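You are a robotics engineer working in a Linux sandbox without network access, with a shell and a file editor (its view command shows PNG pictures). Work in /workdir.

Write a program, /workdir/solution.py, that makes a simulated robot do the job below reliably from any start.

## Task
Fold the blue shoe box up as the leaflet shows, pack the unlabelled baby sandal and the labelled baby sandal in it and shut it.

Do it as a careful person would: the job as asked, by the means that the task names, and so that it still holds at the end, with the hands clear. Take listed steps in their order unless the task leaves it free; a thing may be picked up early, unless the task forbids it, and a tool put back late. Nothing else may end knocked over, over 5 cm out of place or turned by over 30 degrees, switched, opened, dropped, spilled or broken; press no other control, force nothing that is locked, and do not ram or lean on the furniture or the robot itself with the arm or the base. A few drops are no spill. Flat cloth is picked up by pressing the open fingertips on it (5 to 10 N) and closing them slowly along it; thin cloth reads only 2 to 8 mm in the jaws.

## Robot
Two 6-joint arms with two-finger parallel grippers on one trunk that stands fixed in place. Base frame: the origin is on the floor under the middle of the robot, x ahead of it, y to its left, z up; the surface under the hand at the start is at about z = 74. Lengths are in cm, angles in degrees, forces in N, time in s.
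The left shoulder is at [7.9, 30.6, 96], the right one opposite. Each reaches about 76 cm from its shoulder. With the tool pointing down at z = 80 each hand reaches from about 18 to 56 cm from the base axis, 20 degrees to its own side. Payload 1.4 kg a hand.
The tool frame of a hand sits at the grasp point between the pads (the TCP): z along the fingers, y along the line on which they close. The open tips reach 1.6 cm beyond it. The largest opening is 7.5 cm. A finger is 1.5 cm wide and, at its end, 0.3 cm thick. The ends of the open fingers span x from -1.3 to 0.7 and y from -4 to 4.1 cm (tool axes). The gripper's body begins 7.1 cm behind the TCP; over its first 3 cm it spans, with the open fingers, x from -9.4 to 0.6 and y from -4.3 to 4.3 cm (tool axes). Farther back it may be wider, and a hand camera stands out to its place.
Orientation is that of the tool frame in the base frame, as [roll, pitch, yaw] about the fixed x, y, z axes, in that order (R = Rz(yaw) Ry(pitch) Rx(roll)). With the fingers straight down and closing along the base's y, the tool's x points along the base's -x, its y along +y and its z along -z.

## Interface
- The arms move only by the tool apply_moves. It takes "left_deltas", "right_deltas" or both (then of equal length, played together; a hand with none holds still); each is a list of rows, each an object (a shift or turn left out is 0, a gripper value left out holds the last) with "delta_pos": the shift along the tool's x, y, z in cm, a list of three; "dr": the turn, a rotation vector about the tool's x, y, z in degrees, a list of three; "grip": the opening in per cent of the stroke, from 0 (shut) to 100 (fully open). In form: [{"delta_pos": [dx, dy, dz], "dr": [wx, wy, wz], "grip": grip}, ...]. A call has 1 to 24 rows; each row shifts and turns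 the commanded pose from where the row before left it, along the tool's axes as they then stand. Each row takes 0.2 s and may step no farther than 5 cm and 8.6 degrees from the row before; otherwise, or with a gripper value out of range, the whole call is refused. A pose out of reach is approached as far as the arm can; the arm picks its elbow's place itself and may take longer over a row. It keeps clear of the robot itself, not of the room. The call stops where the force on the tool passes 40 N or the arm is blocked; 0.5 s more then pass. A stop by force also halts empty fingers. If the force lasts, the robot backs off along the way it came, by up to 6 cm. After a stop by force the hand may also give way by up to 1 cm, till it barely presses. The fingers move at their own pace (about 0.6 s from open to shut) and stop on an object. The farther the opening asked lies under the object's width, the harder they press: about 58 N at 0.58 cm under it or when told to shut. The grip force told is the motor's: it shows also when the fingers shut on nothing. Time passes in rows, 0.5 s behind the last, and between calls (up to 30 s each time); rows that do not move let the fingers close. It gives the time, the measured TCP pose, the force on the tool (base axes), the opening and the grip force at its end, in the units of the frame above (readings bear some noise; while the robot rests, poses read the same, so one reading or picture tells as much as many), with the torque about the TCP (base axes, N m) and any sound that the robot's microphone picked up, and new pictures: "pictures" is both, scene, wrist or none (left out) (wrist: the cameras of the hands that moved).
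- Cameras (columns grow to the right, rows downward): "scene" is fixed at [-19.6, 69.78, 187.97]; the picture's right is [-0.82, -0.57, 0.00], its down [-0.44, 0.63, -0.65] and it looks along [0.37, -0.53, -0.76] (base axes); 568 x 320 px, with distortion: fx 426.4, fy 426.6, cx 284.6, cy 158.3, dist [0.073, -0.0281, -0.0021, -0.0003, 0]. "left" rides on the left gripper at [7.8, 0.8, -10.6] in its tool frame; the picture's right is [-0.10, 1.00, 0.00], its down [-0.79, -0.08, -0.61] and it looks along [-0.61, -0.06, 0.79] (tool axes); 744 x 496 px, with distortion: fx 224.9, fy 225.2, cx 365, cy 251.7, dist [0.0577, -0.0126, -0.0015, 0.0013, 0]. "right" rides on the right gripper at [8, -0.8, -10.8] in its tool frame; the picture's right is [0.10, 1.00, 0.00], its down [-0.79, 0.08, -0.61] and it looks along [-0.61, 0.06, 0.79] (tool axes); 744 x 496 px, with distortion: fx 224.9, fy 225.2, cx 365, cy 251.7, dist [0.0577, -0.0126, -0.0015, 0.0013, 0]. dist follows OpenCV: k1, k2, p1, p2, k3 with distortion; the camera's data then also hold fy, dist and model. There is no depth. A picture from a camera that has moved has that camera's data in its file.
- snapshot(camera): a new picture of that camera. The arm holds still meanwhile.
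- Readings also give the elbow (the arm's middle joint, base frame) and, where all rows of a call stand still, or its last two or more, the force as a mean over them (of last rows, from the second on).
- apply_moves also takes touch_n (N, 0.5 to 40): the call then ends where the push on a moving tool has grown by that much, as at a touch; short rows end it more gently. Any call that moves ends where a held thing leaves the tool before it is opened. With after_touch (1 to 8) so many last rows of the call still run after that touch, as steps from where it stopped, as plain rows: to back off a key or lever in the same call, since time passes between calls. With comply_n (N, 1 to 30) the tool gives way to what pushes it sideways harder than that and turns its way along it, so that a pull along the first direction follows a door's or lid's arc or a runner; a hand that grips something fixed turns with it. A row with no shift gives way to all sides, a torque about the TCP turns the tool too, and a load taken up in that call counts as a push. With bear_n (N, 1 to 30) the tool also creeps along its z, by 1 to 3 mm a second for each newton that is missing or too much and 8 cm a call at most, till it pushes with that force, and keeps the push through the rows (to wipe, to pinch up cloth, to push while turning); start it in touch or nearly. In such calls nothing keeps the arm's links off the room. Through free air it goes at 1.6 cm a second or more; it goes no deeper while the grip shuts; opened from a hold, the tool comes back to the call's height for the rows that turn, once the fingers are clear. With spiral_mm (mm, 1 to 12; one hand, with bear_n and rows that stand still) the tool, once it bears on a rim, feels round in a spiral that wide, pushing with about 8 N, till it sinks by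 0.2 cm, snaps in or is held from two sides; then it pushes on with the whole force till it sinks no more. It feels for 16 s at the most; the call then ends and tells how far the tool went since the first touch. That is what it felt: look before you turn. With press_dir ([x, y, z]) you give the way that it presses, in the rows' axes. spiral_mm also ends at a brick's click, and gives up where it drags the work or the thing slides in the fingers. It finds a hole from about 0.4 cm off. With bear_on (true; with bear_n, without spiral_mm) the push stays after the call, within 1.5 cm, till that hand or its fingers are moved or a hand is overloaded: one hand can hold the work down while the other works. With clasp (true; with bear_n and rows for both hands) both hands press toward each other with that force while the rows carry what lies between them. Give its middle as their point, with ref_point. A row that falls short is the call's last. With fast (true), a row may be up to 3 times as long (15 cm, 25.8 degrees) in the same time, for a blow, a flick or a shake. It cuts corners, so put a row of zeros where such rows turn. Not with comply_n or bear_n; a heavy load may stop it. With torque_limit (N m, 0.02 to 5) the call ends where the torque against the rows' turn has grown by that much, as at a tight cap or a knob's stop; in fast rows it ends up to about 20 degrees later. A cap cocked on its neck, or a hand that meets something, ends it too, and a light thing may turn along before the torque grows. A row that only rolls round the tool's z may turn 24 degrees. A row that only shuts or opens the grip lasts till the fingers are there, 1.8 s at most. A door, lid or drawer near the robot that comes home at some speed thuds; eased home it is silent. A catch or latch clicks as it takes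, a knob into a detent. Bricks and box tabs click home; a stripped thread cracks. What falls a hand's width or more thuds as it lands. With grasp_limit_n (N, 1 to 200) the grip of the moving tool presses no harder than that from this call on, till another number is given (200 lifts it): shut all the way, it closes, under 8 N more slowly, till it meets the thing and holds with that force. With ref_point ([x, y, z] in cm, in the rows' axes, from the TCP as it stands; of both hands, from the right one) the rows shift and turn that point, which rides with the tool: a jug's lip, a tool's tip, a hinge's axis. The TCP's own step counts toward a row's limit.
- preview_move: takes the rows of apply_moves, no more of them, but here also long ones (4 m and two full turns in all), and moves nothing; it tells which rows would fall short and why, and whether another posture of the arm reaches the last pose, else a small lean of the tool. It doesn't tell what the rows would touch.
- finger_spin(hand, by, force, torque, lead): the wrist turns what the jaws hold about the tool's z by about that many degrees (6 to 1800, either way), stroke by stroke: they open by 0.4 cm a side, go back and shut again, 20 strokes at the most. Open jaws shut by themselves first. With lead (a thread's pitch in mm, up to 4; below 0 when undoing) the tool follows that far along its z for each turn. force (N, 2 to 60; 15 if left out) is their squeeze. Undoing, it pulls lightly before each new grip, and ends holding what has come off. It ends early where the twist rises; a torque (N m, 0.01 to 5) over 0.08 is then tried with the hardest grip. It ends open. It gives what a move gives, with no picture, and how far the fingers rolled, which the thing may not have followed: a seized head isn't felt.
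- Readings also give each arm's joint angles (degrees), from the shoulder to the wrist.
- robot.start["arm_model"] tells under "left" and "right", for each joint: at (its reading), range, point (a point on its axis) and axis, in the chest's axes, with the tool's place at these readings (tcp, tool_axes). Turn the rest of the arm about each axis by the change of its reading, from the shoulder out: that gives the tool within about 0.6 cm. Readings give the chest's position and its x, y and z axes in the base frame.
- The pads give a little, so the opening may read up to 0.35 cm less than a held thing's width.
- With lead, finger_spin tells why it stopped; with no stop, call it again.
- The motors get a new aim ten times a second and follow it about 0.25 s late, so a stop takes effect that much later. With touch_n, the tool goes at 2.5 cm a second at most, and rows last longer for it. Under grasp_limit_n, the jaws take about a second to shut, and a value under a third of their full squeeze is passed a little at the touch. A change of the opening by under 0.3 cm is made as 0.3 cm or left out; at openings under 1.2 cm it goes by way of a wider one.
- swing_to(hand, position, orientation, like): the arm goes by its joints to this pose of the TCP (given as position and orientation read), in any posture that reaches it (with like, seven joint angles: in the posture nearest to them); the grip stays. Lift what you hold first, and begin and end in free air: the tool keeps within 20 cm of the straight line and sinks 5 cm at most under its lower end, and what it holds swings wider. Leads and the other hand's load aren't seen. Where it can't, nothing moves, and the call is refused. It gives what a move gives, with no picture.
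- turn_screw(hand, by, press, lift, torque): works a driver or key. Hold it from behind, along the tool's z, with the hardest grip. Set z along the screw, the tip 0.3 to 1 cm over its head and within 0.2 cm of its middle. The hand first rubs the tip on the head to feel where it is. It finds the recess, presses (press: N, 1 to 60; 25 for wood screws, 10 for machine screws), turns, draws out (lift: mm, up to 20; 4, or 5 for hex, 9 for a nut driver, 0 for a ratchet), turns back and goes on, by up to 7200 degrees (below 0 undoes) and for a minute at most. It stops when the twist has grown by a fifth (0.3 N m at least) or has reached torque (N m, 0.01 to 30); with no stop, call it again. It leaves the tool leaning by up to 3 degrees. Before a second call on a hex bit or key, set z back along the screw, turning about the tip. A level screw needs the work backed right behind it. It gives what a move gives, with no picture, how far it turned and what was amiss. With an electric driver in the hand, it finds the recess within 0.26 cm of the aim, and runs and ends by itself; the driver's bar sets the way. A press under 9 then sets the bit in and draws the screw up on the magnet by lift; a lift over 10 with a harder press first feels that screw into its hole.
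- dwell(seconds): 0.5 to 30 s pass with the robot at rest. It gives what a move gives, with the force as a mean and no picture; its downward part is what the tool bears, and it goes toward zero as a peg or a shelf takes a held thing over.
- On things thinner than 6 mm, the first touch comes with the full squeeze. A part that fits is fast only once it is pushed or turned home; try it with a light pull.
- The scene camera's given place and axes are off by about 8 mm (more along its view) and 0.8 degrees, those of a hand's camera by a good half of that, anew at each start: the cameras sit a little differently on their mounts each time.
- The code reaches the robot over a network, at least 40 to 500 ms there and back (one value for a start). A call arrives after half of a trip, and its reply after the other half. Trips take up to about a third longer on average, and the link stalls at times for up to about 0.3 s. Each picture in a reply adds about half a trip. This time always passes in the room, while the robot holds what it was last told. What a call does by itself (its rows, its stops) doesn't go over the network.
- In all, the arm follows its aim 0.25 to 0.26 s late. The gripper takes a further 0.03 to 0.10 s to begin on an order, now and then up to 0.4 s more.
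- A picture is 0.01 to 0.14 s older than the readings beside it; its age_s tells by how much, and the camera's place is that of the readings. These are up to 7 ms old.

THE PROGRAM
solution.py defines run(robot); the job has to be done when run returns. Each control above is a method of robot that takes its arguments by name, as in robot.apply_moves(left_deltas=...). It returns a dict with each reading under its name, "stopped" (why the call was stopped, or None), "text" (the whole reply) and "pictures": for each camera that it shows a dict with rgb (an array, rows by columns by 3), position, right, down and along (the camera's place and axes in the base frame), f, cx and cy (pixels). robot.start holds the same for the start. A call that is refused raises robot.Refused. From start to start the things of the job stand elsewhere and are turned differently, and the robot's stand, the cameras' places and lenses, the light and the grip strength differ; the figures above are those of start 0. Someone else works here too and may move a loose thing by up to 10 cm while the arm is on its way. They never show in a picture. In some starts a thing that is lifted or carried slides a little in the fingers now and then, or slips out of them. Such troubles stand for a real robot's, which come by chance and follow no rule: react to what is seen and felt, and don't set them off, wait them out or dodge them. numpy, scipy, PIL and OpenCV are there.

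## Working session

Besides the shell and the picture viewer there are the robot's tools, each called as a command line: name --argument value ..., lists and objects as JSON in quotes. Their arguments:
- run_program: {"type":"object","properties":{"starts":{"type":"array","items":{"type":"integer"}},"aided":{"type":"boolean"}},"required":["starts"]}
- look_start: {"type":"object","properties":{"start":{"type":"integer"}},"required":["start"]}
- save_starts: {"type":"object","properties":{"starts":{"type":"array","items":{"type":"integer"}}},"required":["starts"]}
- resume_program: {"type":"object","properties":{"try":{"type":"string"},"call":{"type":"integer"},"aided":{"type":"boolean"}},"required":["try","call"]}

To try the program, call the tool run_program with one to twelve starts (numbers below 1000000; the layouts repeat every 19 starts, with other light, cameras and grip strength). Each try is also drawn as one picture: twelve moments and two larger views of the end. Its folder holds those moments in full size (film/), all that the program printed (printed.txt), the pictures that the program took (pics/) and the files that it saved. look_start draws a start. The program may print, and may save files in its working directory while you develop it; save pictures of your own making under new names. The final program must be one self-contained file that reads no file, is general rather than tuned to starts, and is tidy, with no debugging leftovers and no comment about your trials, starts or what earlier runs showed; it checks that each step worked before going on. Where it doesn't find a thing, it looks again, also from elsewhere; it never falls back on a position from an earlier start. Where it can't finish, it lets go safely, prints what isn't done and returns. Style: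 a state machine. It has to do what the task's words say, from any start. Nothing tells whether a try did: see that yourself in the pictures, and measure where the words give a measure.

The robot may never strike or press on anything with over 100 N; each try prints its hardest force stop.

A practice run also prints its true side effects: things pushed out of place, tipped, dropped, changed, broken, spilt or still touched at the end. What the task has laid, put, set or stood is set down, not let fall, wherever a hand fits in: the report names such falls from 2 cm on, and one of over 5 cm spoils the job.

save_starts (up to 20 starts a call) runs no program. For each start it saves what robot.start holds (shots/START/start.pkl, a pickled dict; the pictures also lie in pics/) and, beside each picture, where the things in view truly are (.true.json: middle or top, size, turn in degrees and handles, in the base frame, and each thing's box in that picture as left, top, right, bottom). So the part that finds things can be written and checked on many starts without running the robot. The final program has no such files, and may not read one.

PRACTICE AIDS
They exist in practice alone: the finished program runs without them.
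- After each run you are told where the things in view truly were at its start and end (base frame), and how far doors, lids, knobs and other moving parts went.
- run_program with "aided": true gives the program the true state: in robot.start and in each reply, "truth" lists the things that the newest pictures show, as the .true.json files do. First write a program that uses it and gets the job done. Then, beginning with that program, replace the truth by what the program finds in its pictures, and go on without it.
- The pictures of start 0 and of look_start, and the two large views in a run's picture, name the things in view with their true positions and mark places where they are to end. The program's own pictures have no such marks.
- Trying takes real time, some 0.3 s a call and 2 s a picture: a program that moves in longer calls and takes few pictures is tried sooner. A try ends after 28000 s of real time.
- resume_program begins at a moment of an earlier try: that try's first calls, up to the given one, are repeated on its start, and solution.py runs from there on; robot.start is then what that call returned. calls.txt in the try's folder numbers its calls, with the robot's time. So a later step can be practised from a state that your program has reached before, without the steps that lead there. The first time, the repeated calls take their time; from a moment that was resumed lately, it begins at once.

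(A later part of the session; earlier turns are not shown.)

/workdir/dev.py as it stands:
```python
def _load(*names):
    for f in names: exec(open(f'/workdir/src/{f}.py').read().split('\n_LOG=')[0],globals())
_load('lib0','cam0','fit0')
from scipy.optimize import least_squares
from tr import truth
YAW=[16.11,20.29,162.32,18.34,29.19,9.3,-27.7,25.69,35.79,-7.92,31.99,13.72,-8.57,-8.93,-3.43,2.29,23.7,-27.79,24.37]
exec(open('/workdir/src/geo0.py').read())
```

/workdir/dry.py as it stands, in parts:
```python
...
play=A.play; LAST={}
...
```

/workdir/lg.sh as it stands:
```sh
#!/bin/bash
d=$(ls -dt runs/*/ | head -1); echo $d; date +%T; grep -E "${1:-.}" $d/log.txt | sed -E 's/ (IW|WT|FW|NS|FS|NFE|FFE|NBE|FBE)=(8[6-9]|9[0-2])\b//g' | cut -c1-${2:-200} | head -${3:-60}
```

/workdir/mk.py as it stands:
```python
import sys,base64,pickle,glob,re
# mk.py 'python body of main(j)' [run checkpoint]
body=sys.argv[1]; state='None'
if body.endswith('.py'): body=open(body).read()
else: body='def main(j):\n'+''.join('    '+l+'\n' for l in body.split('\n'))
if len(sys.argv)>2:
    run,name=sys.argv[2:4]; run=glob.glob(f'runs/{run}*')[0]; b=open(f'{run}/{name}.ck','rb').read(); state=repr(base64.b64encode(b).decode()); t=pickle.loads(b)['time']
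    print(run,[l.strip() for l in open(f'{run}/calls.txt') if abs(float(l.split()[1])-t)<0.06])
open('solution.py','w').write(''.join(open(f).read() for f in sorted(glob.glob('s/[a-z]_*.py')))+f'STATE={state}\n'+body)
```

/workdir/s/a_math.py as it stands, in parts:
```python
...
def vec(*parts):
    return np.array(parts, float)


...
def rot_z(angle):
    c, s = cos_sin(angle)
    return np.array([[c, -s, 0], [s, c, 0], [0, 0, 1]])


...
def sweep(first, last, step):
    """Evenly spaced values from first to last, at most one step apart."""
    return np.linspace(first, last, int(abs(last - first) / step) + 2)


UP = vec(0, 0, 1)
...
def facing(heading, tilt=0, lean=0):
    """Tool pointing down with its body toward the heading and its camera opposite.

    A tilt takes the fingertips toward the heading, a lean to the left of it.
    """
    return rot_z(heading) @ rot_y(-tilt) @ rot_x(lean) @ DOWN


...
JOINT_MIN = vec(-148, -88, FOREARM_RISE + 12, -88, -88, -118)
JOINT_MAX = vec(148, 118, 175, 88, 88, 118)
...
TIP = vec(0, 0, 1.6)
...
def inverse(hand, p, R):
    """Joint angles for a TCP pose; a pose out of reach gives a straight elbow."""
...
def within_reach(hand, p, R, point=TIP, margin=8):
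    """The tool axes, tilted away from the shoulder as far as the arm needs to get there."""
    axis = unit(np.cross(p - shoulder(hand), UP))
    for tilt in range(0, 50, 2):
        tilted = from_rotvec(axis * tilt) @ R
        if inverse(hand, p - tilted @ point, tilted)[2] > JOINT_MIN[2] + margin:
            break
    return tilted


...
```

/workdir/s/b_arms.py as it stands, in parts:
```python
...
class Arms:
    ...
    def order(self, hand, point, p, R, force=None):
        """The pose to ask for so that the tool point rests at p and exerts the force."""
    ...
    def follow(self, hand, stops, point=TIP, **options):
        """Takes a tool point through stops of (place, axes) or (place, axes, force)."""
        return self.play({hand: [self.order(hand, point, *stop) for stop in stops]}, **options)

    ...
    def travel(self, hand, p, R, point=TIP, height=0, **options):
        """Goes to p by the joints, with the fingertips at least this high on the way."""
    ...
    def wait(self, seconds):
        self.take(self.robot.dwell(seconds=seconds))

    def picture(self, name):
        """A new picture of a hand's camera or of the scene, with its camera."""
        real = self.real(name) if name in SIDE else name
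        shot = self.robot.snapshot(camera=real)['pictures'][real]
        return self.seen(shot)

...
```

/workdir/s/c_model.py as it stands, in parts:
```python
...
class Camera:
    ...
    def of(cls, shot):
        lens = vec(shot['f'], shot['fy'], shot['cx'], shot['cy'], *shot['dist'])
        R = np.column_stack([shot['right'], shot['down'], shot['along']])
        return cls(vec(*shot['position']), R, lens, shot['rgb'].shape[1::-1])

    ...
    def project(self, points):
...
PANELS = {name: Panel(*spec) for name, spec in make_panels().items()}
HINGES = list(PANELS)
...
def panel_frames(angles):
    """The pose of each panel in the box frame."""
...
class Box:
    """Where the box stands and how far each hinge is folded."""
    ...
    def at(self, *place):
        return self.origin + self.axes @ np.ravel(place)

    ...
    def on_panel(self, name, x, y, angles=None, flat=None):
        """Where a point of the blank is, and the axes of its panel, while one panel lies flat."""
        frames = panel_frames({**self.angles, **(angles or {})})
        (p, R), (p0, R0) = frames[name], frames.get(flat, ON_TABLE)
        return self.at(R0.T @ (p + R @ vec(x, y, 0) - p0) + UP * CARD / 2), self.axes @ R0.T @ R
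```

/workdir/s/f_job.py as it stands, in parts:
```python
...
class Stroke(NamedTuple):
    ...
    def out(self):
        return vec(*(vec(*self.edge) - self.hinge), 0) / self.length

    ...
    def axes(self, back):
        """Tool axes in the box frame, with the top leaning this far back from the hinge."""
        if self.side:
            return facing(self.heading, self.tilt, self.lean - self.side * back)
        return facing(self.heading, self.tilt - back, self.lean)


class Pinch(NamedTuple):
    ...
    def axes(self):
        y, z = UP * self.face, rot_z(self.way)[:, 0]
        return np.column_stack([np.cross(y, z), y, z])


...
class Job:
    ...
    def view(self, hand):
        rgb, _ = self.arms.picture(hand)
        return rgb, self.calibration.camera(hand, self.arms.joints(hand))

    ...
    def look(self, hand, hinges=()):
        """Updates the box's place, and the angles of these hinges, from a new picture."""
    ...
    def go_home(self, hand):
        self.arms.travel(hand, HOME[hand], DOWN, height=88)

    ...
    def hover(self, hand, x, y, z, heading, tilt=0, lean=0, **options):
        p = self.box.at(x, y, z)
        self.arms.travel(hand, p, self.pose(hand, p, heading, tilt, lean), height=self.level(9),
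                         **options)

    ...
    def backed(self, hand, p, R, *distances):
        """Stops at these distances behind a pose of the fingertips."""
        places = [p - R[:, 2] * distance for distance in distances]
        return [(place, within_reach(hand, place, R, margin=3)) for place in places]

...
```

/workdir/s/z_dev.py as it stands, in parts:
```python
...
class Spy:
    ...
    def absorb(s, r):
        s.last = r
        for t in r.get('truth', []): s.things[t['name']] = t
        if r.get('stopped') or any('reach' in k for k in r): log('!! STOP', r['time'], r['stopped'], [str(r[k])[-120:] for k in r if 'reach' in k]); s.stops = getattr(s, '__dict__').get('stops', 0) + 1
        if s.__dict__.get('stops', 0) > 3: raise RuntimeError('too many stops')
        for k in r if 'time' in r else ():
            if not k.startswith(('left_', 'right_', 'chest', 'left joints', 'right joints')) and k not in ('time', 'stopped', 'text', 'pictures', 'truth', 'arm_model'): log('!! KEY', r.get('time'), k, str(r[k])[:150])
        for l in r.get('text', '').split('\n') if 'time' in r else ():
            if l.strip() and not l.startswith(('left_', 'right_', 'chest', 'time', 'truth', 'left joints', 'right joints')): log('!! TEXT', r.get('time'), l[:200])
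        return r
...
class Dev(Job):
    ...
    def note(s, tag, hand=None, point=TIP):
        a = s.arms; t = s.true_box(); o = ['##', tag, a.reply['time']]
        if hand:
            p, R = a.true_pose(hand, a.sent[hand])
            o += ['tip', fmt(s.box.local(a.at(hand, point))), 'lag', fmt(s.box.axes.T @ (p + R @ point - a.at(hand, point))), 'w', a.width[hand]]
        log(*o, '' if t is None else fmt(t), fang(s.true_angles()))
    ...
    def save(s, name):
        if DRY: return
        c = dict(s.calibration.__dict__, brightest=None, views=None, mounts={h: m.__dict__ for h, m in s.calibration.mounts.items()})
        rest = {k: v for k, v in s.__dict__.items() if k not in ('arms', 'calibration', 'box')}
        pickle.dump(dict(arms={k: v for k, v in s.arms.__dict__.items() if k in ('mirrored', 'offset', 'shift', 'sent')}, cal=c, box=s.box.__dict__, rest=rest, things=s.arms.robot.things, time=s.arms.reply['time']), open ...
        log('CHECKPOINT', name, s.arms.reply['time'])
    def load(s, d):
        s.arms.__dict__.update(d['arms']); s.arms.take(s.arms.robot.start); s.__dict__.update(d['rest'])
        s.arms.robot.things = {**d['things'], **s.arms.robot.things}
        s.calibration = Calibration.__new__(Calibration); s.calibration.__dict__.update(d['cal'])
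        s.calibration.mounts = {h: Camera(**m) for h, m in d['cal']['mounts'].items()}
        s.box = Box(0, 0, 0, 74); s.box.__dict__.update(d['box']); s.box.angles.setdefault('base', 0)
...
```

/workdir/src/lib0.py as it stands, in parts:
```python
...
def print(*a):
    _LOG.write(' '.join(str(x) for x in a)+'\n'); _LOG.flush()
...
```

```bash
cd /workdir && cat > m2.py <<'E'
def main(j):
    a = j.arms; box = j.box
    def see(tag, h, pt=TIP):
        a.picture('scene'); j.view('right'); j.note(tag, h, pt)
    j.hover('right', 0, -10, 14, 90, 10, grip=4, rest=2); j.look('right')
    fence = box.axes @ facing(90, 45); heel = TIP + vec(-0.7, 0, 0)
    a.follow('right', [(box.at(0, -13, 11), fence), (box.at(0, -11.5, 4), fence), (box.at(0, -9.2, 3.5), fence)], heel, rest=2)
    j.note('stop', 'right', heel)
    R = box.axes @ facing(0, 0, -25)
    a.travel('left', box.at(-4, 35, 20), within_reach('left', box.at(-4, 35, 20), R), grip=0, rest=2, height=96); j.look('left', ['back wall'])
    def on_lid(bw, lid, r, push, pull=0):
        p, F = box.on_panel('lid', -4, 15.72 + r, {'back wall': bw, 'lid': lid})
        p = p - F[:, 2] * 0.3
        if bw + lid < 81:
            c, _ = box.on_panel('lid', -4, 32.98, {'back wall': bw, 'lid': lid})
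            p = c + R @ vec(0, 1.2, 3)
        return p, within_reach('left', p, R), F[:, 2] * push - box.axes[:, 1] * pull
    p, Q, _ = on_lid(26, 0, 0, 0)
    a.follow('left', [(p + box.axes @ vec(0, 3, 6), Q), (p + box.axes @ vec(0, 2, 0), Q)] + [on_lid(b, 0, 14.3, 0.5) for b in sweep(26, 56, 6)], rest=1); see('bw56', 'left')
    a.follow('left', [on_lid(b, 0, 14.3, 0.8) for b in sweep(60, 90, 6)], rest=1); see('bw90', 'left')
    a.follow('left', [on_lid(90, l, np.interp(l, (0, 30), (14.3, 11)), 1) for l in sweep(0, 30, 6)], rest=1); see('l30', 'left')
    a.follow('left', [on_lid(90, l, 11, 1) for l in sweep(30, 58, 6)], rest=1); see('l58', 'left')
    j.save('lowered')
    def on_flap(lid, flap, push):
        p, F = box.on_panel('flap', 0, 32.98 + 3.4, {'back wall': 90, 'lid': lid, 'flap': flap})
        return p - F[:, 2] * 0.1, fence, F[:, 2] * push
    a.follow('right', [(box.at(0, -12, 4), fence), (box.at(0, -14, 9), fence), (box.at(0, -14, 15), fence), (box.at(0, -11, 17), fence), on_flap(58, 55, 0)], heel, rest=1); see('at flap', 'right', heel)
    for rows in (((58, 67, 1), (59, 77, 2), (60, 87, 2.5), (62, 97, 3)), ((64, 105, 3), (66, 111, 3), (68, 113, 3)), ((70, 113, 3), (72, 111, 3), (74, 109, 3), (76, 107, 3))):
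        a.play({'left': [a.order('left', TIP, *on_lid(90, l, 11, 1 + f / 2, f / 2)) for l, _, f in rows], 'right': [a.order('right', heel, *on_flap(*r)) for r in rows]}, rest=2)
        see('tuck %d %d' % rows[-1][:2], 'right', heel); j.note('  left', 'left')
    a.play({'left': [a.order('left', TIP, *on_lid(90, 77, 11, 2))] * 2, 'right': [a.order('right', heel, *on_flap(76, 95, 0)), a.order('right', heel, box.at(0, -12, 11), fence)]}, rest=2); see('free', 'left')
    a.follow('left', [on_lid(90, l, 11, f) for l, f in ((80, 3), (84, 4), (88, 5), (90, 6), (90, 9))], rest=3); see('pressed', 'left')
    a.wait(10); see('held', 'left')
    p, Q, _ = on_lid(90, 90, 11, 0)
    a.follow('left', [(p, Q), (p + 2 * UP, Q), (p + 6 * UP, Q), (p + 12 * UP, Q)], rest=3); see('let go', 'left')
    a.wait(10); see('later', 'left')
    j.go_home('right'); j.go_home('left'); see('end', 'left')
E
python3 mk.py m2.py 057 packed; python3 dry.py 15
```

```text
runs/057_start15 ['283 719.7 s apply_moves']
 [on_lid(b, 0, 14.3, 0.5) for b in sweep(26, 56, 6)], rest=1); see('bw56', 'left')
    ~~~~~~~~^^^^^^^^^^^^^^^^^^^^^^^^^^^^^^^^^^^^^^^^^^^^^^^^^^^^^^^^^^^^^^^^^^^^^^^^^^^^^^^^^^^^^^^^^^^^^^^^^^^^^^^^^^^^^^^^^^^^^^^^^^^^^^^^^^^^^^^^^^^^
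  File "/workdir/solution.py", line 269, in follow
    return self.play({hand: [self.order(hand, point, *stop) for stop in stops]}, **options)
                             ~~~~~~~~~~^^^^^^^^^^^^^^^^^^^^
  File "/workdir/dry.py", line 18, in noforce
    o=Pose(order(s,hand,point,p,R,force*np.array([1,1,0]) if os.environ.get('SLIP') and force is not None else None))
           ~~~~~^^^^^^^^^^^^^^^^^^^^^^^^^^^^^^^^^^^^^^^^^^^^^^^^^^^^^^^^^^^^^^^^^^^^^^^^^^^^^^^^^^^^^^^^^^^^^^^^^^^^
  File "/workdir/solution.py", line 226, in order
    raise Trouble('the %s hand cannot reach %s' % (self.real(hand), p.round()))
Trouble: the left hand cannot reach [53. 22. 87.]
```

```bash
cd /workdir && python3 - <<'E'
s=open('m2.py').read()
s=s.replace("[(p + box.axes @ vec(0, 3, 6), Q), (p + box.axes @ vec(0, 2, 0), Q)]","[(q, within_reach('left', q, R)) for q in (p + box.axes @ vec(0, 3, 6), p + box.axes @ vec(0, 2, 0))]")
s=s.replace("[(p, Q), (p + 2 * UP, Q), (p + 6 * UP, Q), (p + 12 * UP, Q)]","j.backed('left', p, Q, 0, 2, 6, 12)")
open('m2.py','w').write(s)
E
python3 mk.py m2.py 057 packed; python3 dry.py 15
```

```text
runs/057_start15 ['283 719.7 s apply_moves']
 | card 0.1 ('left', 'f2up') joint 1.4

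  File "/workdir/solution.py", line 1262, in main
    a.follow('left', [on_lid(b, 0, 14.3, 0.8) for b in sweep(60, 90, 6)], rest=1); see('bw90', 'left')
    ~~~~~~~~^^^^^^^^^^^^^^^^^^^^^^^^^^^^^^^^^^^^^^^^^^^^^^^^^^^^^^^^^^^^^^^^^^^^^
  File "/workdir/solution.py", line 269, in follow
    return self.play({hand: [self.order(hand, point, *stop) for stop in stops]}, **options)
                             ~~~~~~~~~~^^^^^^^^^^^^^^^^^^^^
  File "/workdir/dry.py", line 18, in noforce
    o=Pose(order(s,hand,point,p,R,force*np.array([1,1,0]) if os.environ.get('SLIP') and force is not None else None))
           ~~~~~^^^^^^^^^^^^^^^^^^^^^^^^^^^^^^^^^^^^^^^^^^^^^^^^^^^^^^^^^^^^^^^^^^^^^^^^^^^^^^^^^^^^^^^^^^^^^^^^^^^^
  File "/workdir/solution.py", line 226, in order
    raise Trouble('the %s hand cannot reach %s' % (self.real(hand), p.round()))
Trouble: the left hand cannot reach [42.  4. 94.]
```

```bash
cd /workdir && python3 - <<'E'
import re
s=open('s/a_math.py').read()
s=s.replace("""        if inverse(hand, p - tilted @ point, tilted)[2] > JOINT_MIN[2] + margin:
""","""        q = inverse(hand, p - tilted @ point, tilted)
        if q[2] > JOINT_MIN[2] + margin and q[3] < JOINT_MAX[3] - margin:
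""")
open('s/a_math.py','w').write(s)
exec(s)
np.set_printoptions(precision=1,suppress=True)
for p in (vec(42,4,94),vec(40,-5,84),vec(53,22,87),vec(30,34,100)):
    R=rot_z(-31)@facing(0,0,-25); print(inverse('left',p-R@TIP,R)); Q=within_reach('left',p,R); print('  ',inverse('left',p-Q@TIP,Q), Q[:,2])
E
python3 mk.py m2.py 057 packed; python3 dry.py 15
```

```text
[-26.3  65.   13.8 103.4 -24.9  -5.1]
   [-25.9  45.6  49.6  79.3 -26.3  -5.6] [-0.1 -0.4 -0.9]
[-36.3  67.   33.1  77.4 -24.9   5.8]
   [-36.2  62.6  41.6  71.4 -25.2   5.7] [-0.2 -0.4 -0.9]
[ -3.8  74.8  13.8 103.4 -22.1 -29.5]
   [ -3.3  58.4  40.   78.  -23.7 -30.3] [ 0.  -0.4 -0.9]
[ 14.7  17.8  80.6 100.2 -17.2 -48.5]
   [ 16.3  -4.7 100.4  79.5 -19.5 -50.4] [ 0.2 -0.3 -0.9]
runs/057_start15 ['283 719.7 s apply_moves']
 | card 0.1 ('left', 'f2up')
dry ok 47 calls 76 s
```

resume_program --try "057_start15" --call 283 --aided true

```text
start 15: the program ran to its end; ended at 794 s after 48 calls; force stops 0; side effects: none; picture: runs/058_start15/film.png
truly, at the start (base frame, cm): blue shoe box middle [36.0, -11.9, 74.1], turned 2.0 degrees; unlabelled baby sandal middle [31.0, 37.4, 76.6], turned -78.0 degrees; blue shoe box inside top [36.0, -11.7, 74.2], turned 2.0 degrees; labelled baby sandal middle [30.4, -47.1, 76.6], turned 114.0 degrees; folded child t-shirt middle [35.1, 60.8, 79.1], turned -90.0 degrees; blue shoe box lid flap middle [34.5, 23.9, 74.1], turned to 0.0 degrees (shut 90.0, open 0.0); folded child t-shirt middle [35.3, 61.5, 77.1], turned -89.0 degrees; folded child t-shirt middle [34.1, 60.9, 75.0], turned -91.0 degrees; tape dispenser middle [-7.0, -73.0, 99.6], turned -160.0 degrees; blue shoe box lid middle [35.0, 12.5, 74.1], turned to -0.0 degrees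 (shut 90.0, open 0.0); blue shoe box left lid wing middle [24.1, 12.4, 74.1], turned to -0.0 degrees (shut 90.0, open 0.0); blue shoe box inner wall middle [36.8, -31.4, 74.1], turned to -0.0 degrees (shut 90.0, open 0.0); blue shoe box left front ear middle [24.5, -24.1, 74.1], turned to -0.0 degrees (shut 90.0, open 0.0); blue shoe box wall top middle [36.6, -27.9, 74.1], turned to -0.0 degrees (shut 90.0, open 0.0); blue shoe box right lid wing middle [45.8, 13.3, 74.1], turned to 0.0 degrees (shut 90.0, open 0.0); blue shoe box front wall middle [36.5, -24.3, 74.1], turned to -0.0 degrees (shut 90.0, open 0.0)
truly, at the end (base frame, cm): blue shoe box middle [38.8, -8.8, 74.1], turned -30.0 degrees; unlabelled baby sandal middle [40.4, -5.4, 76.9], turned -119.0 degrees; blue shoe box inside top [38.9, -8.7, 74.2], turned -30.0 degrees; labelled baby sandal middle [36.7, -11.2, 76.9], turned 60.0 degrees; folded child t-shirt middle [35.1, 60.8, 79.1], turned -90.0 degrees; blue shoe box wall top middle [34.4, -16.4, 80.8], turned to 87.0 degrees (shut 90.0, open 0.0); blue shoe box right front ear middle [39.3, -19.2, 77.5], turned to 89.6 degrees (shut 90.0, open 0.0); blue shoe box front wall middle [34.2, -16.6, 77.5], turned to 89.6 degrees (shut 90.0, open 0.0); blue shoe box inner wall middle [34.5, -16.1, 77.5], turned to 92.3 degrees (shut 90.0, open 0.0); blue shoe box lid flap middle [34.7, -15.7, 77.3], turned to 86.6 degrees (shut 90.0, open 0.0); blue shoe box right side middle [46.3, -13.2, 77.5], turned to 89.6 degrees (shut 90.0, open 0.0); blue shoe box right lid wing middle [46.1, -12.8, 77.8], turned to 88.5 degrees (shut 90.0, open 0.0); blue shoe box lid middle [39.1, -8.3, 80.5], turned to 93.4 degrees (shut 90.0, open 0.0); blue shoe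 box left lid wing middle [31.8, -4.3, 77.8], turned to 88.5 degrees (shut 90.0, open 0.0); blue shoe box left side middle [31.4, -4.4, 77.5], turned to 89.6 degrees (shut 90.0, open 0.0); blue shoe box left back ear middle [38.4, 1.7, 77.5], turned to 90.3 degrees (shut 90.0, open 0.0)
truly, parts that move: blue shoe box lid flap turns from 90 (shut) to 0 (open) degrees: 0 at the start, 0 to 122.2 on the way, 86.6 at the end; blue shoe box lid turns from 90 (shut) to 0 (open) degrees: -0 at the start, -1.5 to 93.4 on the way, 93.4 at the end; blue shoe box left lid wing turns from 90 (shut) to 0 (open) degrees: -0 at the start, -0 to 88.5 on the way, 88.5 at the end; blue shoe box inner wall turns from 90 (shut) to 0 (open) degrees: -0 at the start, -0 to 92.4 on the way, 92.3 at the end; blue shoe box left front ear turns from 90 (shut) to 0 (open) degrees: -0 at the start, -0 to 89.6 on the way, 89.6 at the end; blue shoe box wall top turns from 90 (shut) to 0 (open) degrees: -0 at the start, -0 to 88 on the way, 87 at the end; blue shoe box right lid wing turns from 90 (shut) to 0 (open) degrees: 0 at the start, 0 to 88.5 on the way, 88.5 at the end; blue shoe box front wall turns from 90 (shut) to 0 (open) degrees: -0 at the start, -0 to 90 on the way, 89.6 at the end
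```

```bash
cd /workdir && ./lg.sh '##|!!|CHECK|look' 200
```

```text
runs/058_start15/
05:16:13
look 41 r 722.7 (177, 0.87) off (-0.4 -0.7 -0.4) box (39.1 -8.7 -30.9) err (0.0 -0.4 0.1)  | dA NFE=-2 FW=8 FFE=-2 NS=5 FS=4
## stop 726.0 tip (-0.1 -9.4 3.3) lag (0.1 0.2 0.2) w 4.04 (39.1 -8.3 -31.0 0.0) FL=67 NW=86 FWi=86 BW=26
look 42 l 729.4 (221, 0.79) off (0.5 -0.8 -0.3) box (38.9 -7.9 -30.8) err (-0.2 0.4 0.2) BW=32 | dA L=10 WT=-4 FW=3 FFE=-3 BW=6 FS=3
## bw56 733.0 tip (-3.7 22.7 16.4) lag (-0.3 -0.7 0.4) w 0.0 (38.8 -8.8 -30.0 0.0) FL=67 NW=86 FWi=86 BW=26
## bw90 736.2 tip (-4.1 9.3 20.7) lag (-0.0 -0.4 0.5) w 0.0 (38.8 -8.8 -30.0 0.0) FL=67 L=6 NW=86 FWi=86 BW=83
## l30 739.3 tip (-4.0 4.0 16.5) lag (-0.1 -0.6 -0.1) w 0.0 (38.8 -8.8 -30.0 0.0) FL=67 L=21 NW=86 FWi=86 BW=90
## l58 742.3 tip (-3.9 0.2 13.3) lag (-0.1 -0.4 -0.7) w 0.0 (38.8 -8.8 -30.0 0.0) FL=66 L=48 NW=87 FWi=87 BW=90
CHECKPOINT lowered 742.3
## at flap 745.6 tip (-0.0 -8.9 14.7) lag (0.0 0.1 -0.1) w 4.04 (38.8 -8.8 -30.0 0.0) FL=83 L=48 NW=87 FWi=87 BW=90
## tuck 62 97 748.4 tip (-0.2 -7.4 11.8) lag (0.3 0.8 0.5) w 4.04 (38.8 -8.8 -30.0 0.0) FL=108 L=57 NW=88 FWi=88 BW=90
##   left 748.4 tip (-4.0 -0.8 12.1) lag (-0.2 -0.7 -0.3) w 0.0 (38.8 -8.8 -30.0 0.0) FL=108 L=57 NW=88 FWi=88 BW=90
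## tuck 68 113 751.0 tip (-0.0 -6.5 10.2) lag (0.4 0.9 0.8) w 4.04 (38.8 -8.8 -30.0 0.0) FL=122 L=65 NW=88 FWi=88 BW=88
##   left 751.0 tip (-4.0 -1.2 11.1) lag (-0.2 -0.8 -0.5) w 0.0 (38.8 -8.8 -30.0 0.0) FL=122 L=65 NW=88 FWi=88 BW=88
## tuck 76 107 753.7 tip (-0.0 -7.2 7.9) lag (0.5 1.0 0.8) w 4.04 (38.9 -8.7 -30.0 0.0) FL=114 L=75 NW=88 FWi=88 BW=87
##   left 753.7 tip (-4.0 -1.5 9.8) lag (-0.2 -0.7 -0.7) w 0.0 (38.9 -8.7 -30.0 0.0) FL=114 L=75 NW=88 FWi=88 BW=87
## free 756.3 tip (-4.0 -1.4 9.4) lag (-0.2 -0.1 -0.5) w 0.0 (38.8 -8.8 -30.0 0.0) FL=96 L=77 NW=88 FWi=88 BW=87
## pressed 759.5 tip (-4.1 -1.5 6.2) lag (-0.8 1.1 -2.5) w 0.0 (38.8 -8.8 -30.0 0.0) FL=87 L=93 NW=88 FWi=88 BW=89
## held 771.1 tip (-4.1 -1.5 6.2) lag (-0.8 1.1 -2.5) w 0.0 (38.8 -8.8 -30.0 0.0) FL=87 L=93 NW=88 FWi=88 BW=89
## let go 774.3 tip (-3.8 3.3 18.2) lag (-0.2 -0.2 -0.3) w 0.0 (38.8 -8.8 -30.0 0.0) FL=87 L=93 NW=88 FWi=88 BW=89
## later 785.8 tip (-3.8 3.3 18.2) lag (-0.1 -0.2 -0.3) w 0.0 (38.8 -8.8 -30.0 0.0) FL=87 L=93 NW=88 FWi=88 BW=89
## end 792.9 tip (-31.8 36.8 17.8) lag (-0.3 -0.2 0.3) w 0.0 (38.8 -8.8 -30.0 0.0) FL=87 L=93 NW=88 FWi=88 BW=89
```

View /workdir/runs/058_start15/film.png

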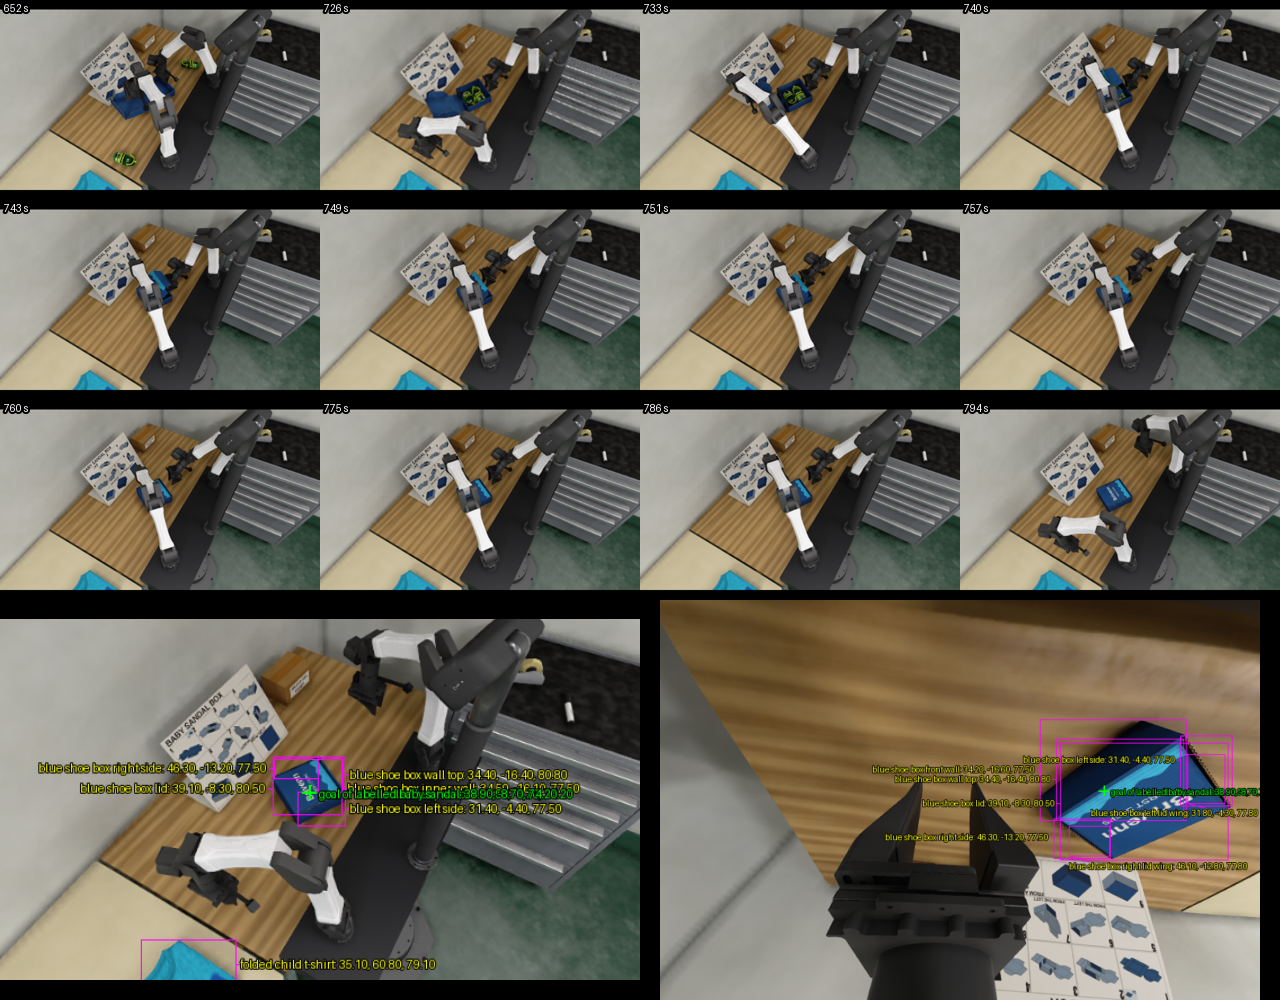

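```bash
cd /workdir && python3 - <<'E'
import pickle,glob,cv2,numpy as np
f=sorted(glob.glob('runs/058*/view*.pkl')); print(len(f))
T=[cv2.resize(pickle.load(open(x,'rb'))['rgb'][:400,72:672,::-1],(400,266)) for x in f[:12]]
cv2.imwrite('v/a.png',np.vstack([np.hstack(T[i:i+4]) for i in range(0,12,4)]))
E
cat runs/058_start15/printed.txt | head
```

```text
16
```

View /workdir/v/a.png

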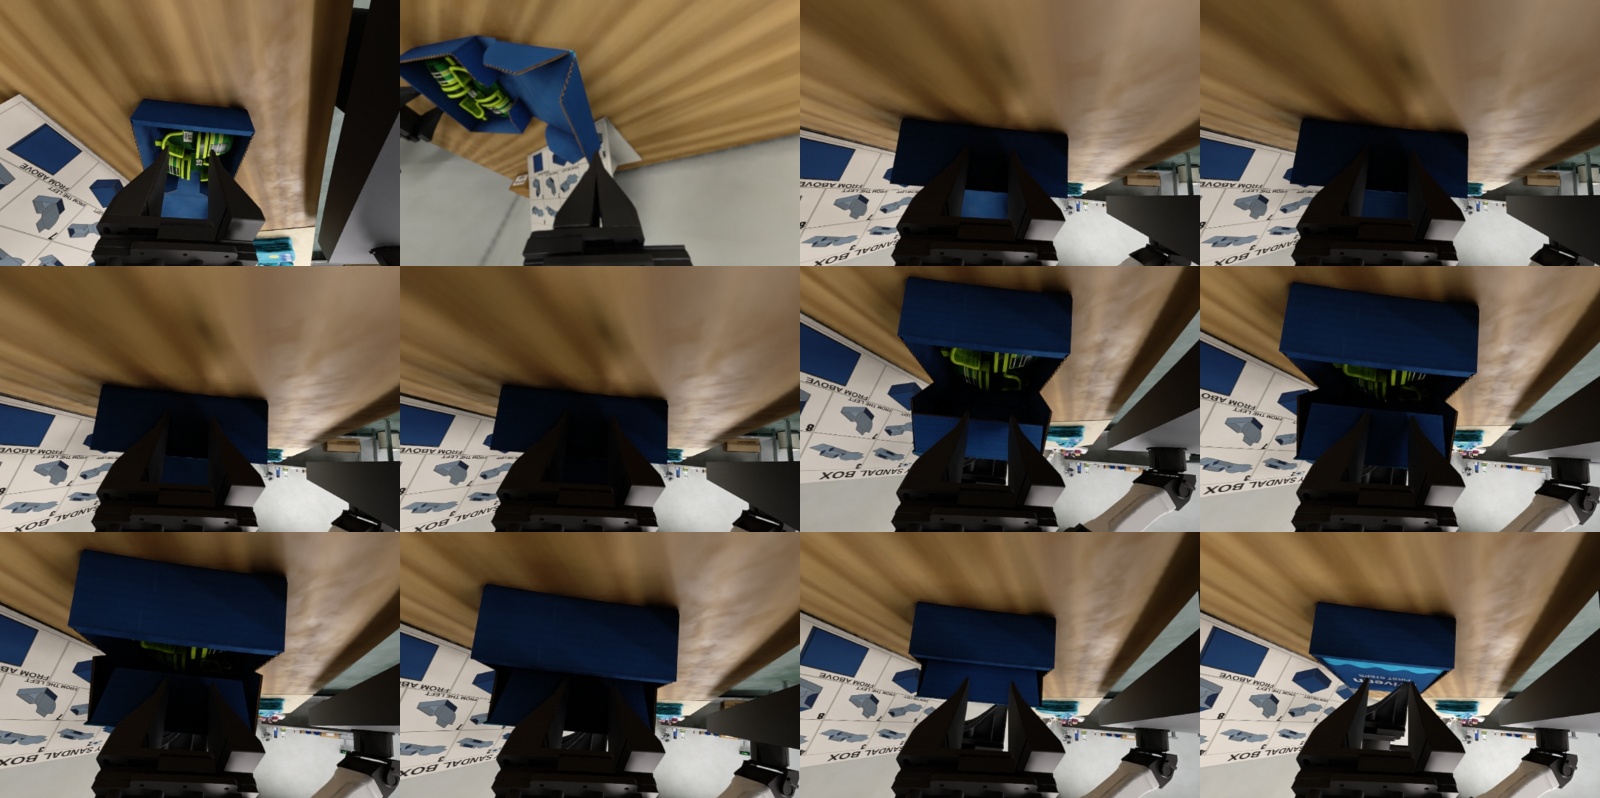

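```bash
cd /workdir && ls src; cat > vz.py <<'E'
import pickle,glob,cv2,numpy as np,sys,os
exec(''.join(open(f).read() for f in sorted(glob.glob('/workdir/s/[a-e]_*.py'))))
np.set_printoptions(precision=1,suppress=True,linewidth=170)
def short(k): return ''.join(w[0] for w in k.split()).upper() if k not in ('far wing', 'flap') else {'far wing': 'FWi', 'flap': 'FL'}[k]
def fang(A): return ' '.join('%s=%.0f' % (short(k), v) for k, v in A.items() if abs(v) > 1.9)
def load(f):
    d=pickle.load(open(f,'rb')); d['camera']=Camera(**d['cam']); d['f']=f
    if d['box']:
        b=Box(0,0,0,74); b.__dict__.update(d['box']); b.angles={**dict.fromkeys(HINGES,0.),**b.angles}; d['B']=b
    return d
def draw(rgb,cam,angles,col=(255,255,0)):
    im=np.ascontiguousarray(rgb).copy()
    for n,(p,R) in panel_frames(angles).items():
        X=PANELS[n].rim@R.T+p; X=X[(X-cam.p)@cam.R[:,2]>2]
        for u in cam.project(X): cv2.circle(im,(int(round(u[0])),int(round(u[1]))),0,col,-1)
    return im
def montage(T,n=3,name='v/a.png'):
    T=list(T)
    while len(T)%n: T.append(T[0]*0)
    cv2.imwrite('/workdir/'+name,np.vstack([np.hstack(T[i:i+n]) for i in range(0,len(T),n)])[...,::-1])
E
python3 - <<'E'
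exec(open('/workdir/vz.py').read())
for f in sorted(glob.glob('runs/*/view*.pkl')):
    d=load(f)
    if d['hinges'] and f>'runs/045': print(f[5:8],f[-7:-4],d['hand'][0],[(short(h),round(d['angles'].get(h,-99))) for h in d['hinges']],end=' | ')
E
```

```text
cal0.py
cam0.py
e1.py
e2.py
e3.py
e4.py
e5.py
fit0.py
geo0.py
lib0.py
045 009 r [('NS', 10)] | 045 010 r [('NS', 80)] | 045 011 r [('NS', 86)] | 045 013 l [('NS', 86)] | 045 015 r [('FS', 9)] | 045 016 r [('FS', 83)] | 045 018 r [('NFE', -9)] | 045 019 r [('NFE', 78)] | 045 020 r [('FFE', -9)] | 045 021 r [('FFE', 76)] | 045 022 r [('FBE', -10)] | 045 023 r [('FBE', 81)] | 045 024 r [('NBE', -9)] | 045 025 r [('NBE', 79)] | 045 028 r [('FW', 0)] | 046 009 r [('NS', 10)] | 046 010 r [('NS', 86)] | 046 012 l [('NS', 86)] | 046 014 r [('FS', 8)] | 046 015 r [('FS', 88)] | 046 017 r [('NFE', -6)] | 046 018 r [('NFE', 87)] | 046 019 r [('FFE', -13)] | 046 020 r [('FFE', 82)] | 046 021 r [('FBE', -13)] | 046 022 r [('FBE', 88)] | 046 023 r [('NBE', -6)] | 046 024 r [('NBE', 87)] | 046 027 r [('FW', 0)] | 052 029 l [('FWi', 1)] | 052 030 l [('FWi', 86)] | 053 029 l [('BW', 29)] | 053 030 l [('FWi', 1)] | 053 031 l [('FWi', 86)] | 053 032 l [('NW', 1)] | 053 033 l [('NW', 86)] | 053 034 l [('FL', 0)] | 053 035 l [('FL', 67)] | 054 036 l [('FL', 67)] | 054 037 l [('FL', 67)] | 054 038 l [('FL', 67)] | 054 039 l [('FL', 67)] | 054 040 l [('FL', 67)] | 054 041 r [('FL', 67)] | 054 042 r [('FL', 67)] | 054 043 r [('FL', 67)] | 054 044 r [('FL', 67)] | 054 045 r [('FL', 67)] | 055 036 r [('FL', 67)] | 055 037 r [('FL', 67)] | 055 038 r [('FL', 67)] | 055 039 r [('FL', 67)] | 055 040 r [('FL', 67)] | 055 041 r [('FL', 67)] | 055 042 r [('FL', 67)] | 055 043 r [('FL', 67)] | 055 044 r [('FL', 67)] | 055 045 r [('FL', 67)] | 055 046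 r [('FL', 67)] | 055 047 r [('FL', 67)] | 055 048 r [('FL', 67)] | 058 042 l [('BW', 26)] | 058 043 r [('BW', 26)] | 058 044 r [('BW', 83)] | 058 045 r [('BW', 90)] | 058 046 r [('BW', 90)] | 058 047 r [('BW', 90)] | 058 048 r [('BW', 90)] | 058 049 r [('BW', 88)] | 058 050 r [('BW', 87)] | 058 051 r [('BW', 87)] | 058 052 r [('BW', 89)] | 058 053 r [('BW', 89)] | 058 054 r [('BW', 89)] | 058 055 r [('BW', 89)] | 058 056 r [('BW', 89)] | 
```

```bash
cd /workdir && python3 - <<'E'
exec(open('/workdir/vz.py').read())
T=[]
for r,k in (('046',9),('046',10),('046',14),('046',15),('046',17),('046',18),('046',22),('046',27),('053',29),('053',31),('053',33),('053',35)):
    d=load(glob.glob(f'runs/{r}*/view{k:03d}.pkl')[0]); im=np.ascontiguousarray(d['rgb'][:330,60:680]); cv2.putText(im,f'{r} {k} '+fang({h:d['angles'][h] for h in d['hinges']}),(4,16),0,.5,(255,255,0),1); T.append(im)
montage(T)
E
```

```text
(no output)
```

View /workdir/v/a.png

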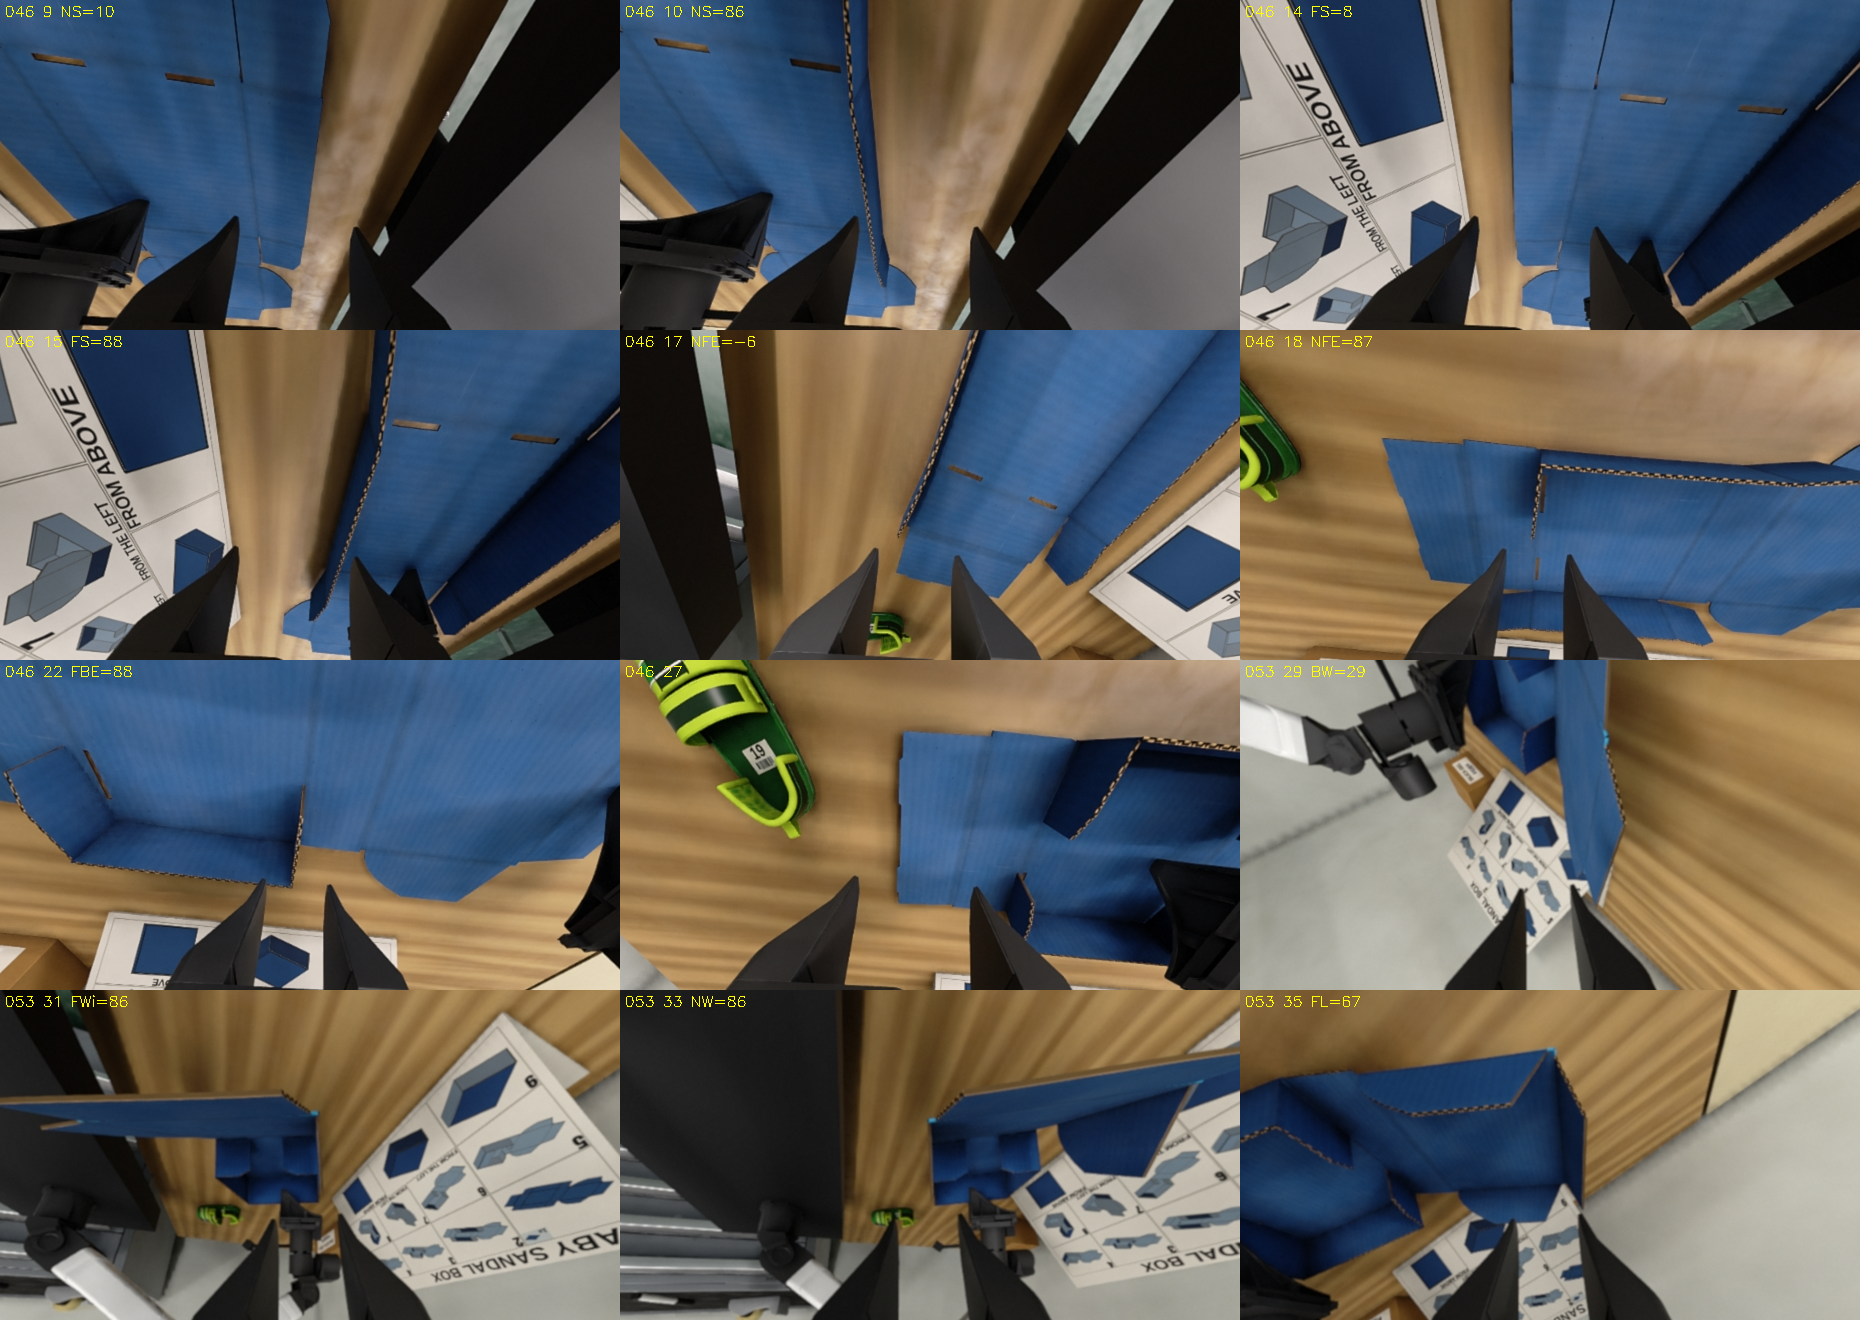

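```bash
cd /workdir && cat tr.py; python3 - <<'E'
import json,glob
for s in range(19):
    T=[]
    for f in glob.glob(f'shots/{s}/**/*.true.json',recursive=True):
        d=json.load(open(f)); T+= d if isinstance(d,list) else d.get('things',d.get('truth',[]))
    o={}
    for t in T:
        if 'shoe box ' in t['name']: continue
        c=t.get('centre') or t.get('top')
        if c[0]>10: o.setdefault(t['name'][:9],(round(c[0]),round(c[1]),round(t.get('yaw',0))))
    print(s,o)
E
```

```text
import json,glob,pickle,numpy as np
def truth(i):
    T={}
    for f in glob.glob(f'/workdir/shots/{i}/pics/*.true.json'):
        for t in json.load(open(f))['things']:
            T.setdefault(t['name'],t)
    return T
if __name__=='__main__':
  for i in range(19):
    T=truth(i); d=pickle.load(open(f'shots/{i}/start.pkl','rb'))
    b=T.get('blue shoe box'); 
    print(i,'box',b['centre'],b['size'],b['yaw'],'|',[(T[n]['centre'],T[n]['yaw'],T[n]['size']) if n in T else None for n in ('unlabelled baby sandal','labelled baby sandal')], d['left_position'],d['right_position'],d['chest position'])
  names=set()
  for i in range(19): names|=set(truth(i))
  print(names)
  for i in (1,4,8):
    T=truth(i); b=T['blue shoe box']; c=np.array(b['centre']); a=np.radians(b['yaw']); R=np.array([[np.cos(a),-np.sin(a),0],[np.sin(a),np.cos(a),0],[0,0,1]])
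    print(i)
    for n,t in T.items():
        if 'pivot' in t: print(n,'c',((np.array(t['centre'])-c)@R).round(2),'p',((np.array(t['pivot'])-c)@R).round(2),'ax',(np.array(t['axis'])@R).round(2),'h',((np.array(t['handles'])-c)@R).round(2) if 'handles' in t else '',t['shut_open'])
        elif 'sandal' not in n and 'shirt' not in n: print(t)
0 {'blue shoe': (31, -11, 16), 'unlabelle': (35, 30, 50), 'labelled ': (32, -48, -98), 'folded ch': (35, 56, -90)}
1 {'blue shoe': (41, -13, 20), 'unlabelle': (50, 30, 14), 'labelled ': (39, -45, 100), 'folded ch': (40, 61, -90)}
2 {'blue shoe': (52, -4, 162), 'unlabelle': (56, 27, 70), 'labelled ': (36, -54, -31), 'folded ch': (45, 56, -90)}
3 {'blue shoe': (52, -16, 18), 'unlabelle': (41, 34, -51), 'labelled ': (46, -46, 119), 'folded ch': (50, 61, -90)}
4 {'blue shoe': (39, -14, 29), 'unlabelle': (49, 23, 45), 'labelled ': (56, -47, 165), 'folded ch': (40, 61, -90)}
5 {'blue shoe': (48, -11, 9), 'unlabelle': (32, 32, 125), 'labelled ': (57, -44, -97), 'folded ch': (40, 61, -90)}
6 {'blue shoe': (38, -14, -28), 'unlabelle': (49, 32, -41), 'labelled ': (44, -47, -117), 'folded ch': (40, 61, -90)}
7 {'blue shoe': (38, -14, 26), 'unlabelle': (39, 37, -106), 'labelled ': (43, -48, -130), 'folded ch': (40, 61, -90)}
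8 {'blue shoe': (49, -15, 36), 'unlabelle': (62, 21, -118), 'labelled ': (54, -51, -49), 'folded ch': (50, 51, -90)}
9 {'blue shoe': (36, -21, -8), 'unlabelle': (52, 28, -34), 'labelled ': (42, -57, 109), 'folded ch': (35, 56, -90)}
10 {'blue shoe': (47, -10, 32), 'unlabelle': (63, 35, 61), 'labelled ': (40, -49, 89), 'folded ch': (45, 61, -90)}
11 {'blue shoe': (44, -18, 14), 'unlabelle': (51, 25, 98), 'labelled ': (44, -54, 16), 'folded ch': (40, 51, -90)}
12 {'blue shoe': (44, -12, -9), 'unlabelle': (46, 34, -70), 'labelled ': (64, -45, -14), 'folded ch': (45, 61, -90)}
13 {'blue shoe': (36, -8, -9), 'unlabelle': (31, 34, 117), 'labelled ': (48, -48, -140), 'folded ch': (35, 56, -90)}
14 {'blue shoe': (47, -10, -3), 'unlabelle': (56, 35, -123), 'labelled ': (47, -45, 26), 'folded ch': (45, 61, -90)}
15 {'blue shoe': (36, -12, 2), 'unlabelle': (31, 37, -78), 'labelled ': (30, -47, 114), 'folded ch': (35, 61, -90)}
16 {'blue shoe': (38, -18, 24), 'unlabelle': (44, 24, 19), 'labelled ': (29, -47, 45), 'folded ch': (35, 56, -90)}
17 {'blue shoe': (36, -9, -28), 'unlabelle': (44, 37, -112), 'labelled ': (41, -38, -70)}
18 {'blue shoe': (54, -14, 24), 'unlabelle': (50, 33, -122), 'labelled ': (42, -40, -80), 'folded ch': (50, 61, -90)}
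```

```bash
cd /workdir && python3 - <<'E'
exec(open('/workdir/vz.py').read())
T=[]
xs,ys=np.meshgrid(np.arange(90,5,-.4),np.arange(70,-85,-.4),indexing='ij'); P=np.stack([xs,ys,0*xs+74],-1)
for s in range(19):
    S=pickle.load(open(f'shots/{s}/start.pkl','rb')); out=np.zeros((*xs.shape,3),np.uint8)
    for n in ('left','right','scene')[::-1]:
        sh=S['pictures'][n]; c=Camera.of(sh); u=c.project(P).astype(np.float32); im=cv2.remap(sh['rgb'],u[...,0],u[...,1],1)
        ok=im.max(2)>0
        if n!='scene': ok&=(u[...,1]<300)&(im.max(2)>60)&((ys>0) if n=='left' else (ys<=0))
        out[ok]=im[ok]
    px=lambda x,y:(int((70-y)/.4),int((90-x)/.4))
    cv2.rectangle(out,px(54.8,26.4),px(24.2,-35.3),(255,0,0),1)
    for y in (39,-52): cv2.rectangle(out,px(44.5,y+3),px(31.5,y-3),(255,0,255),1)
    cv2.putText(out,str(s),(4,16),0,.6,(255,255,0),2); T.append(out)
montage(T,4)
E
```

```text
(no output)
```

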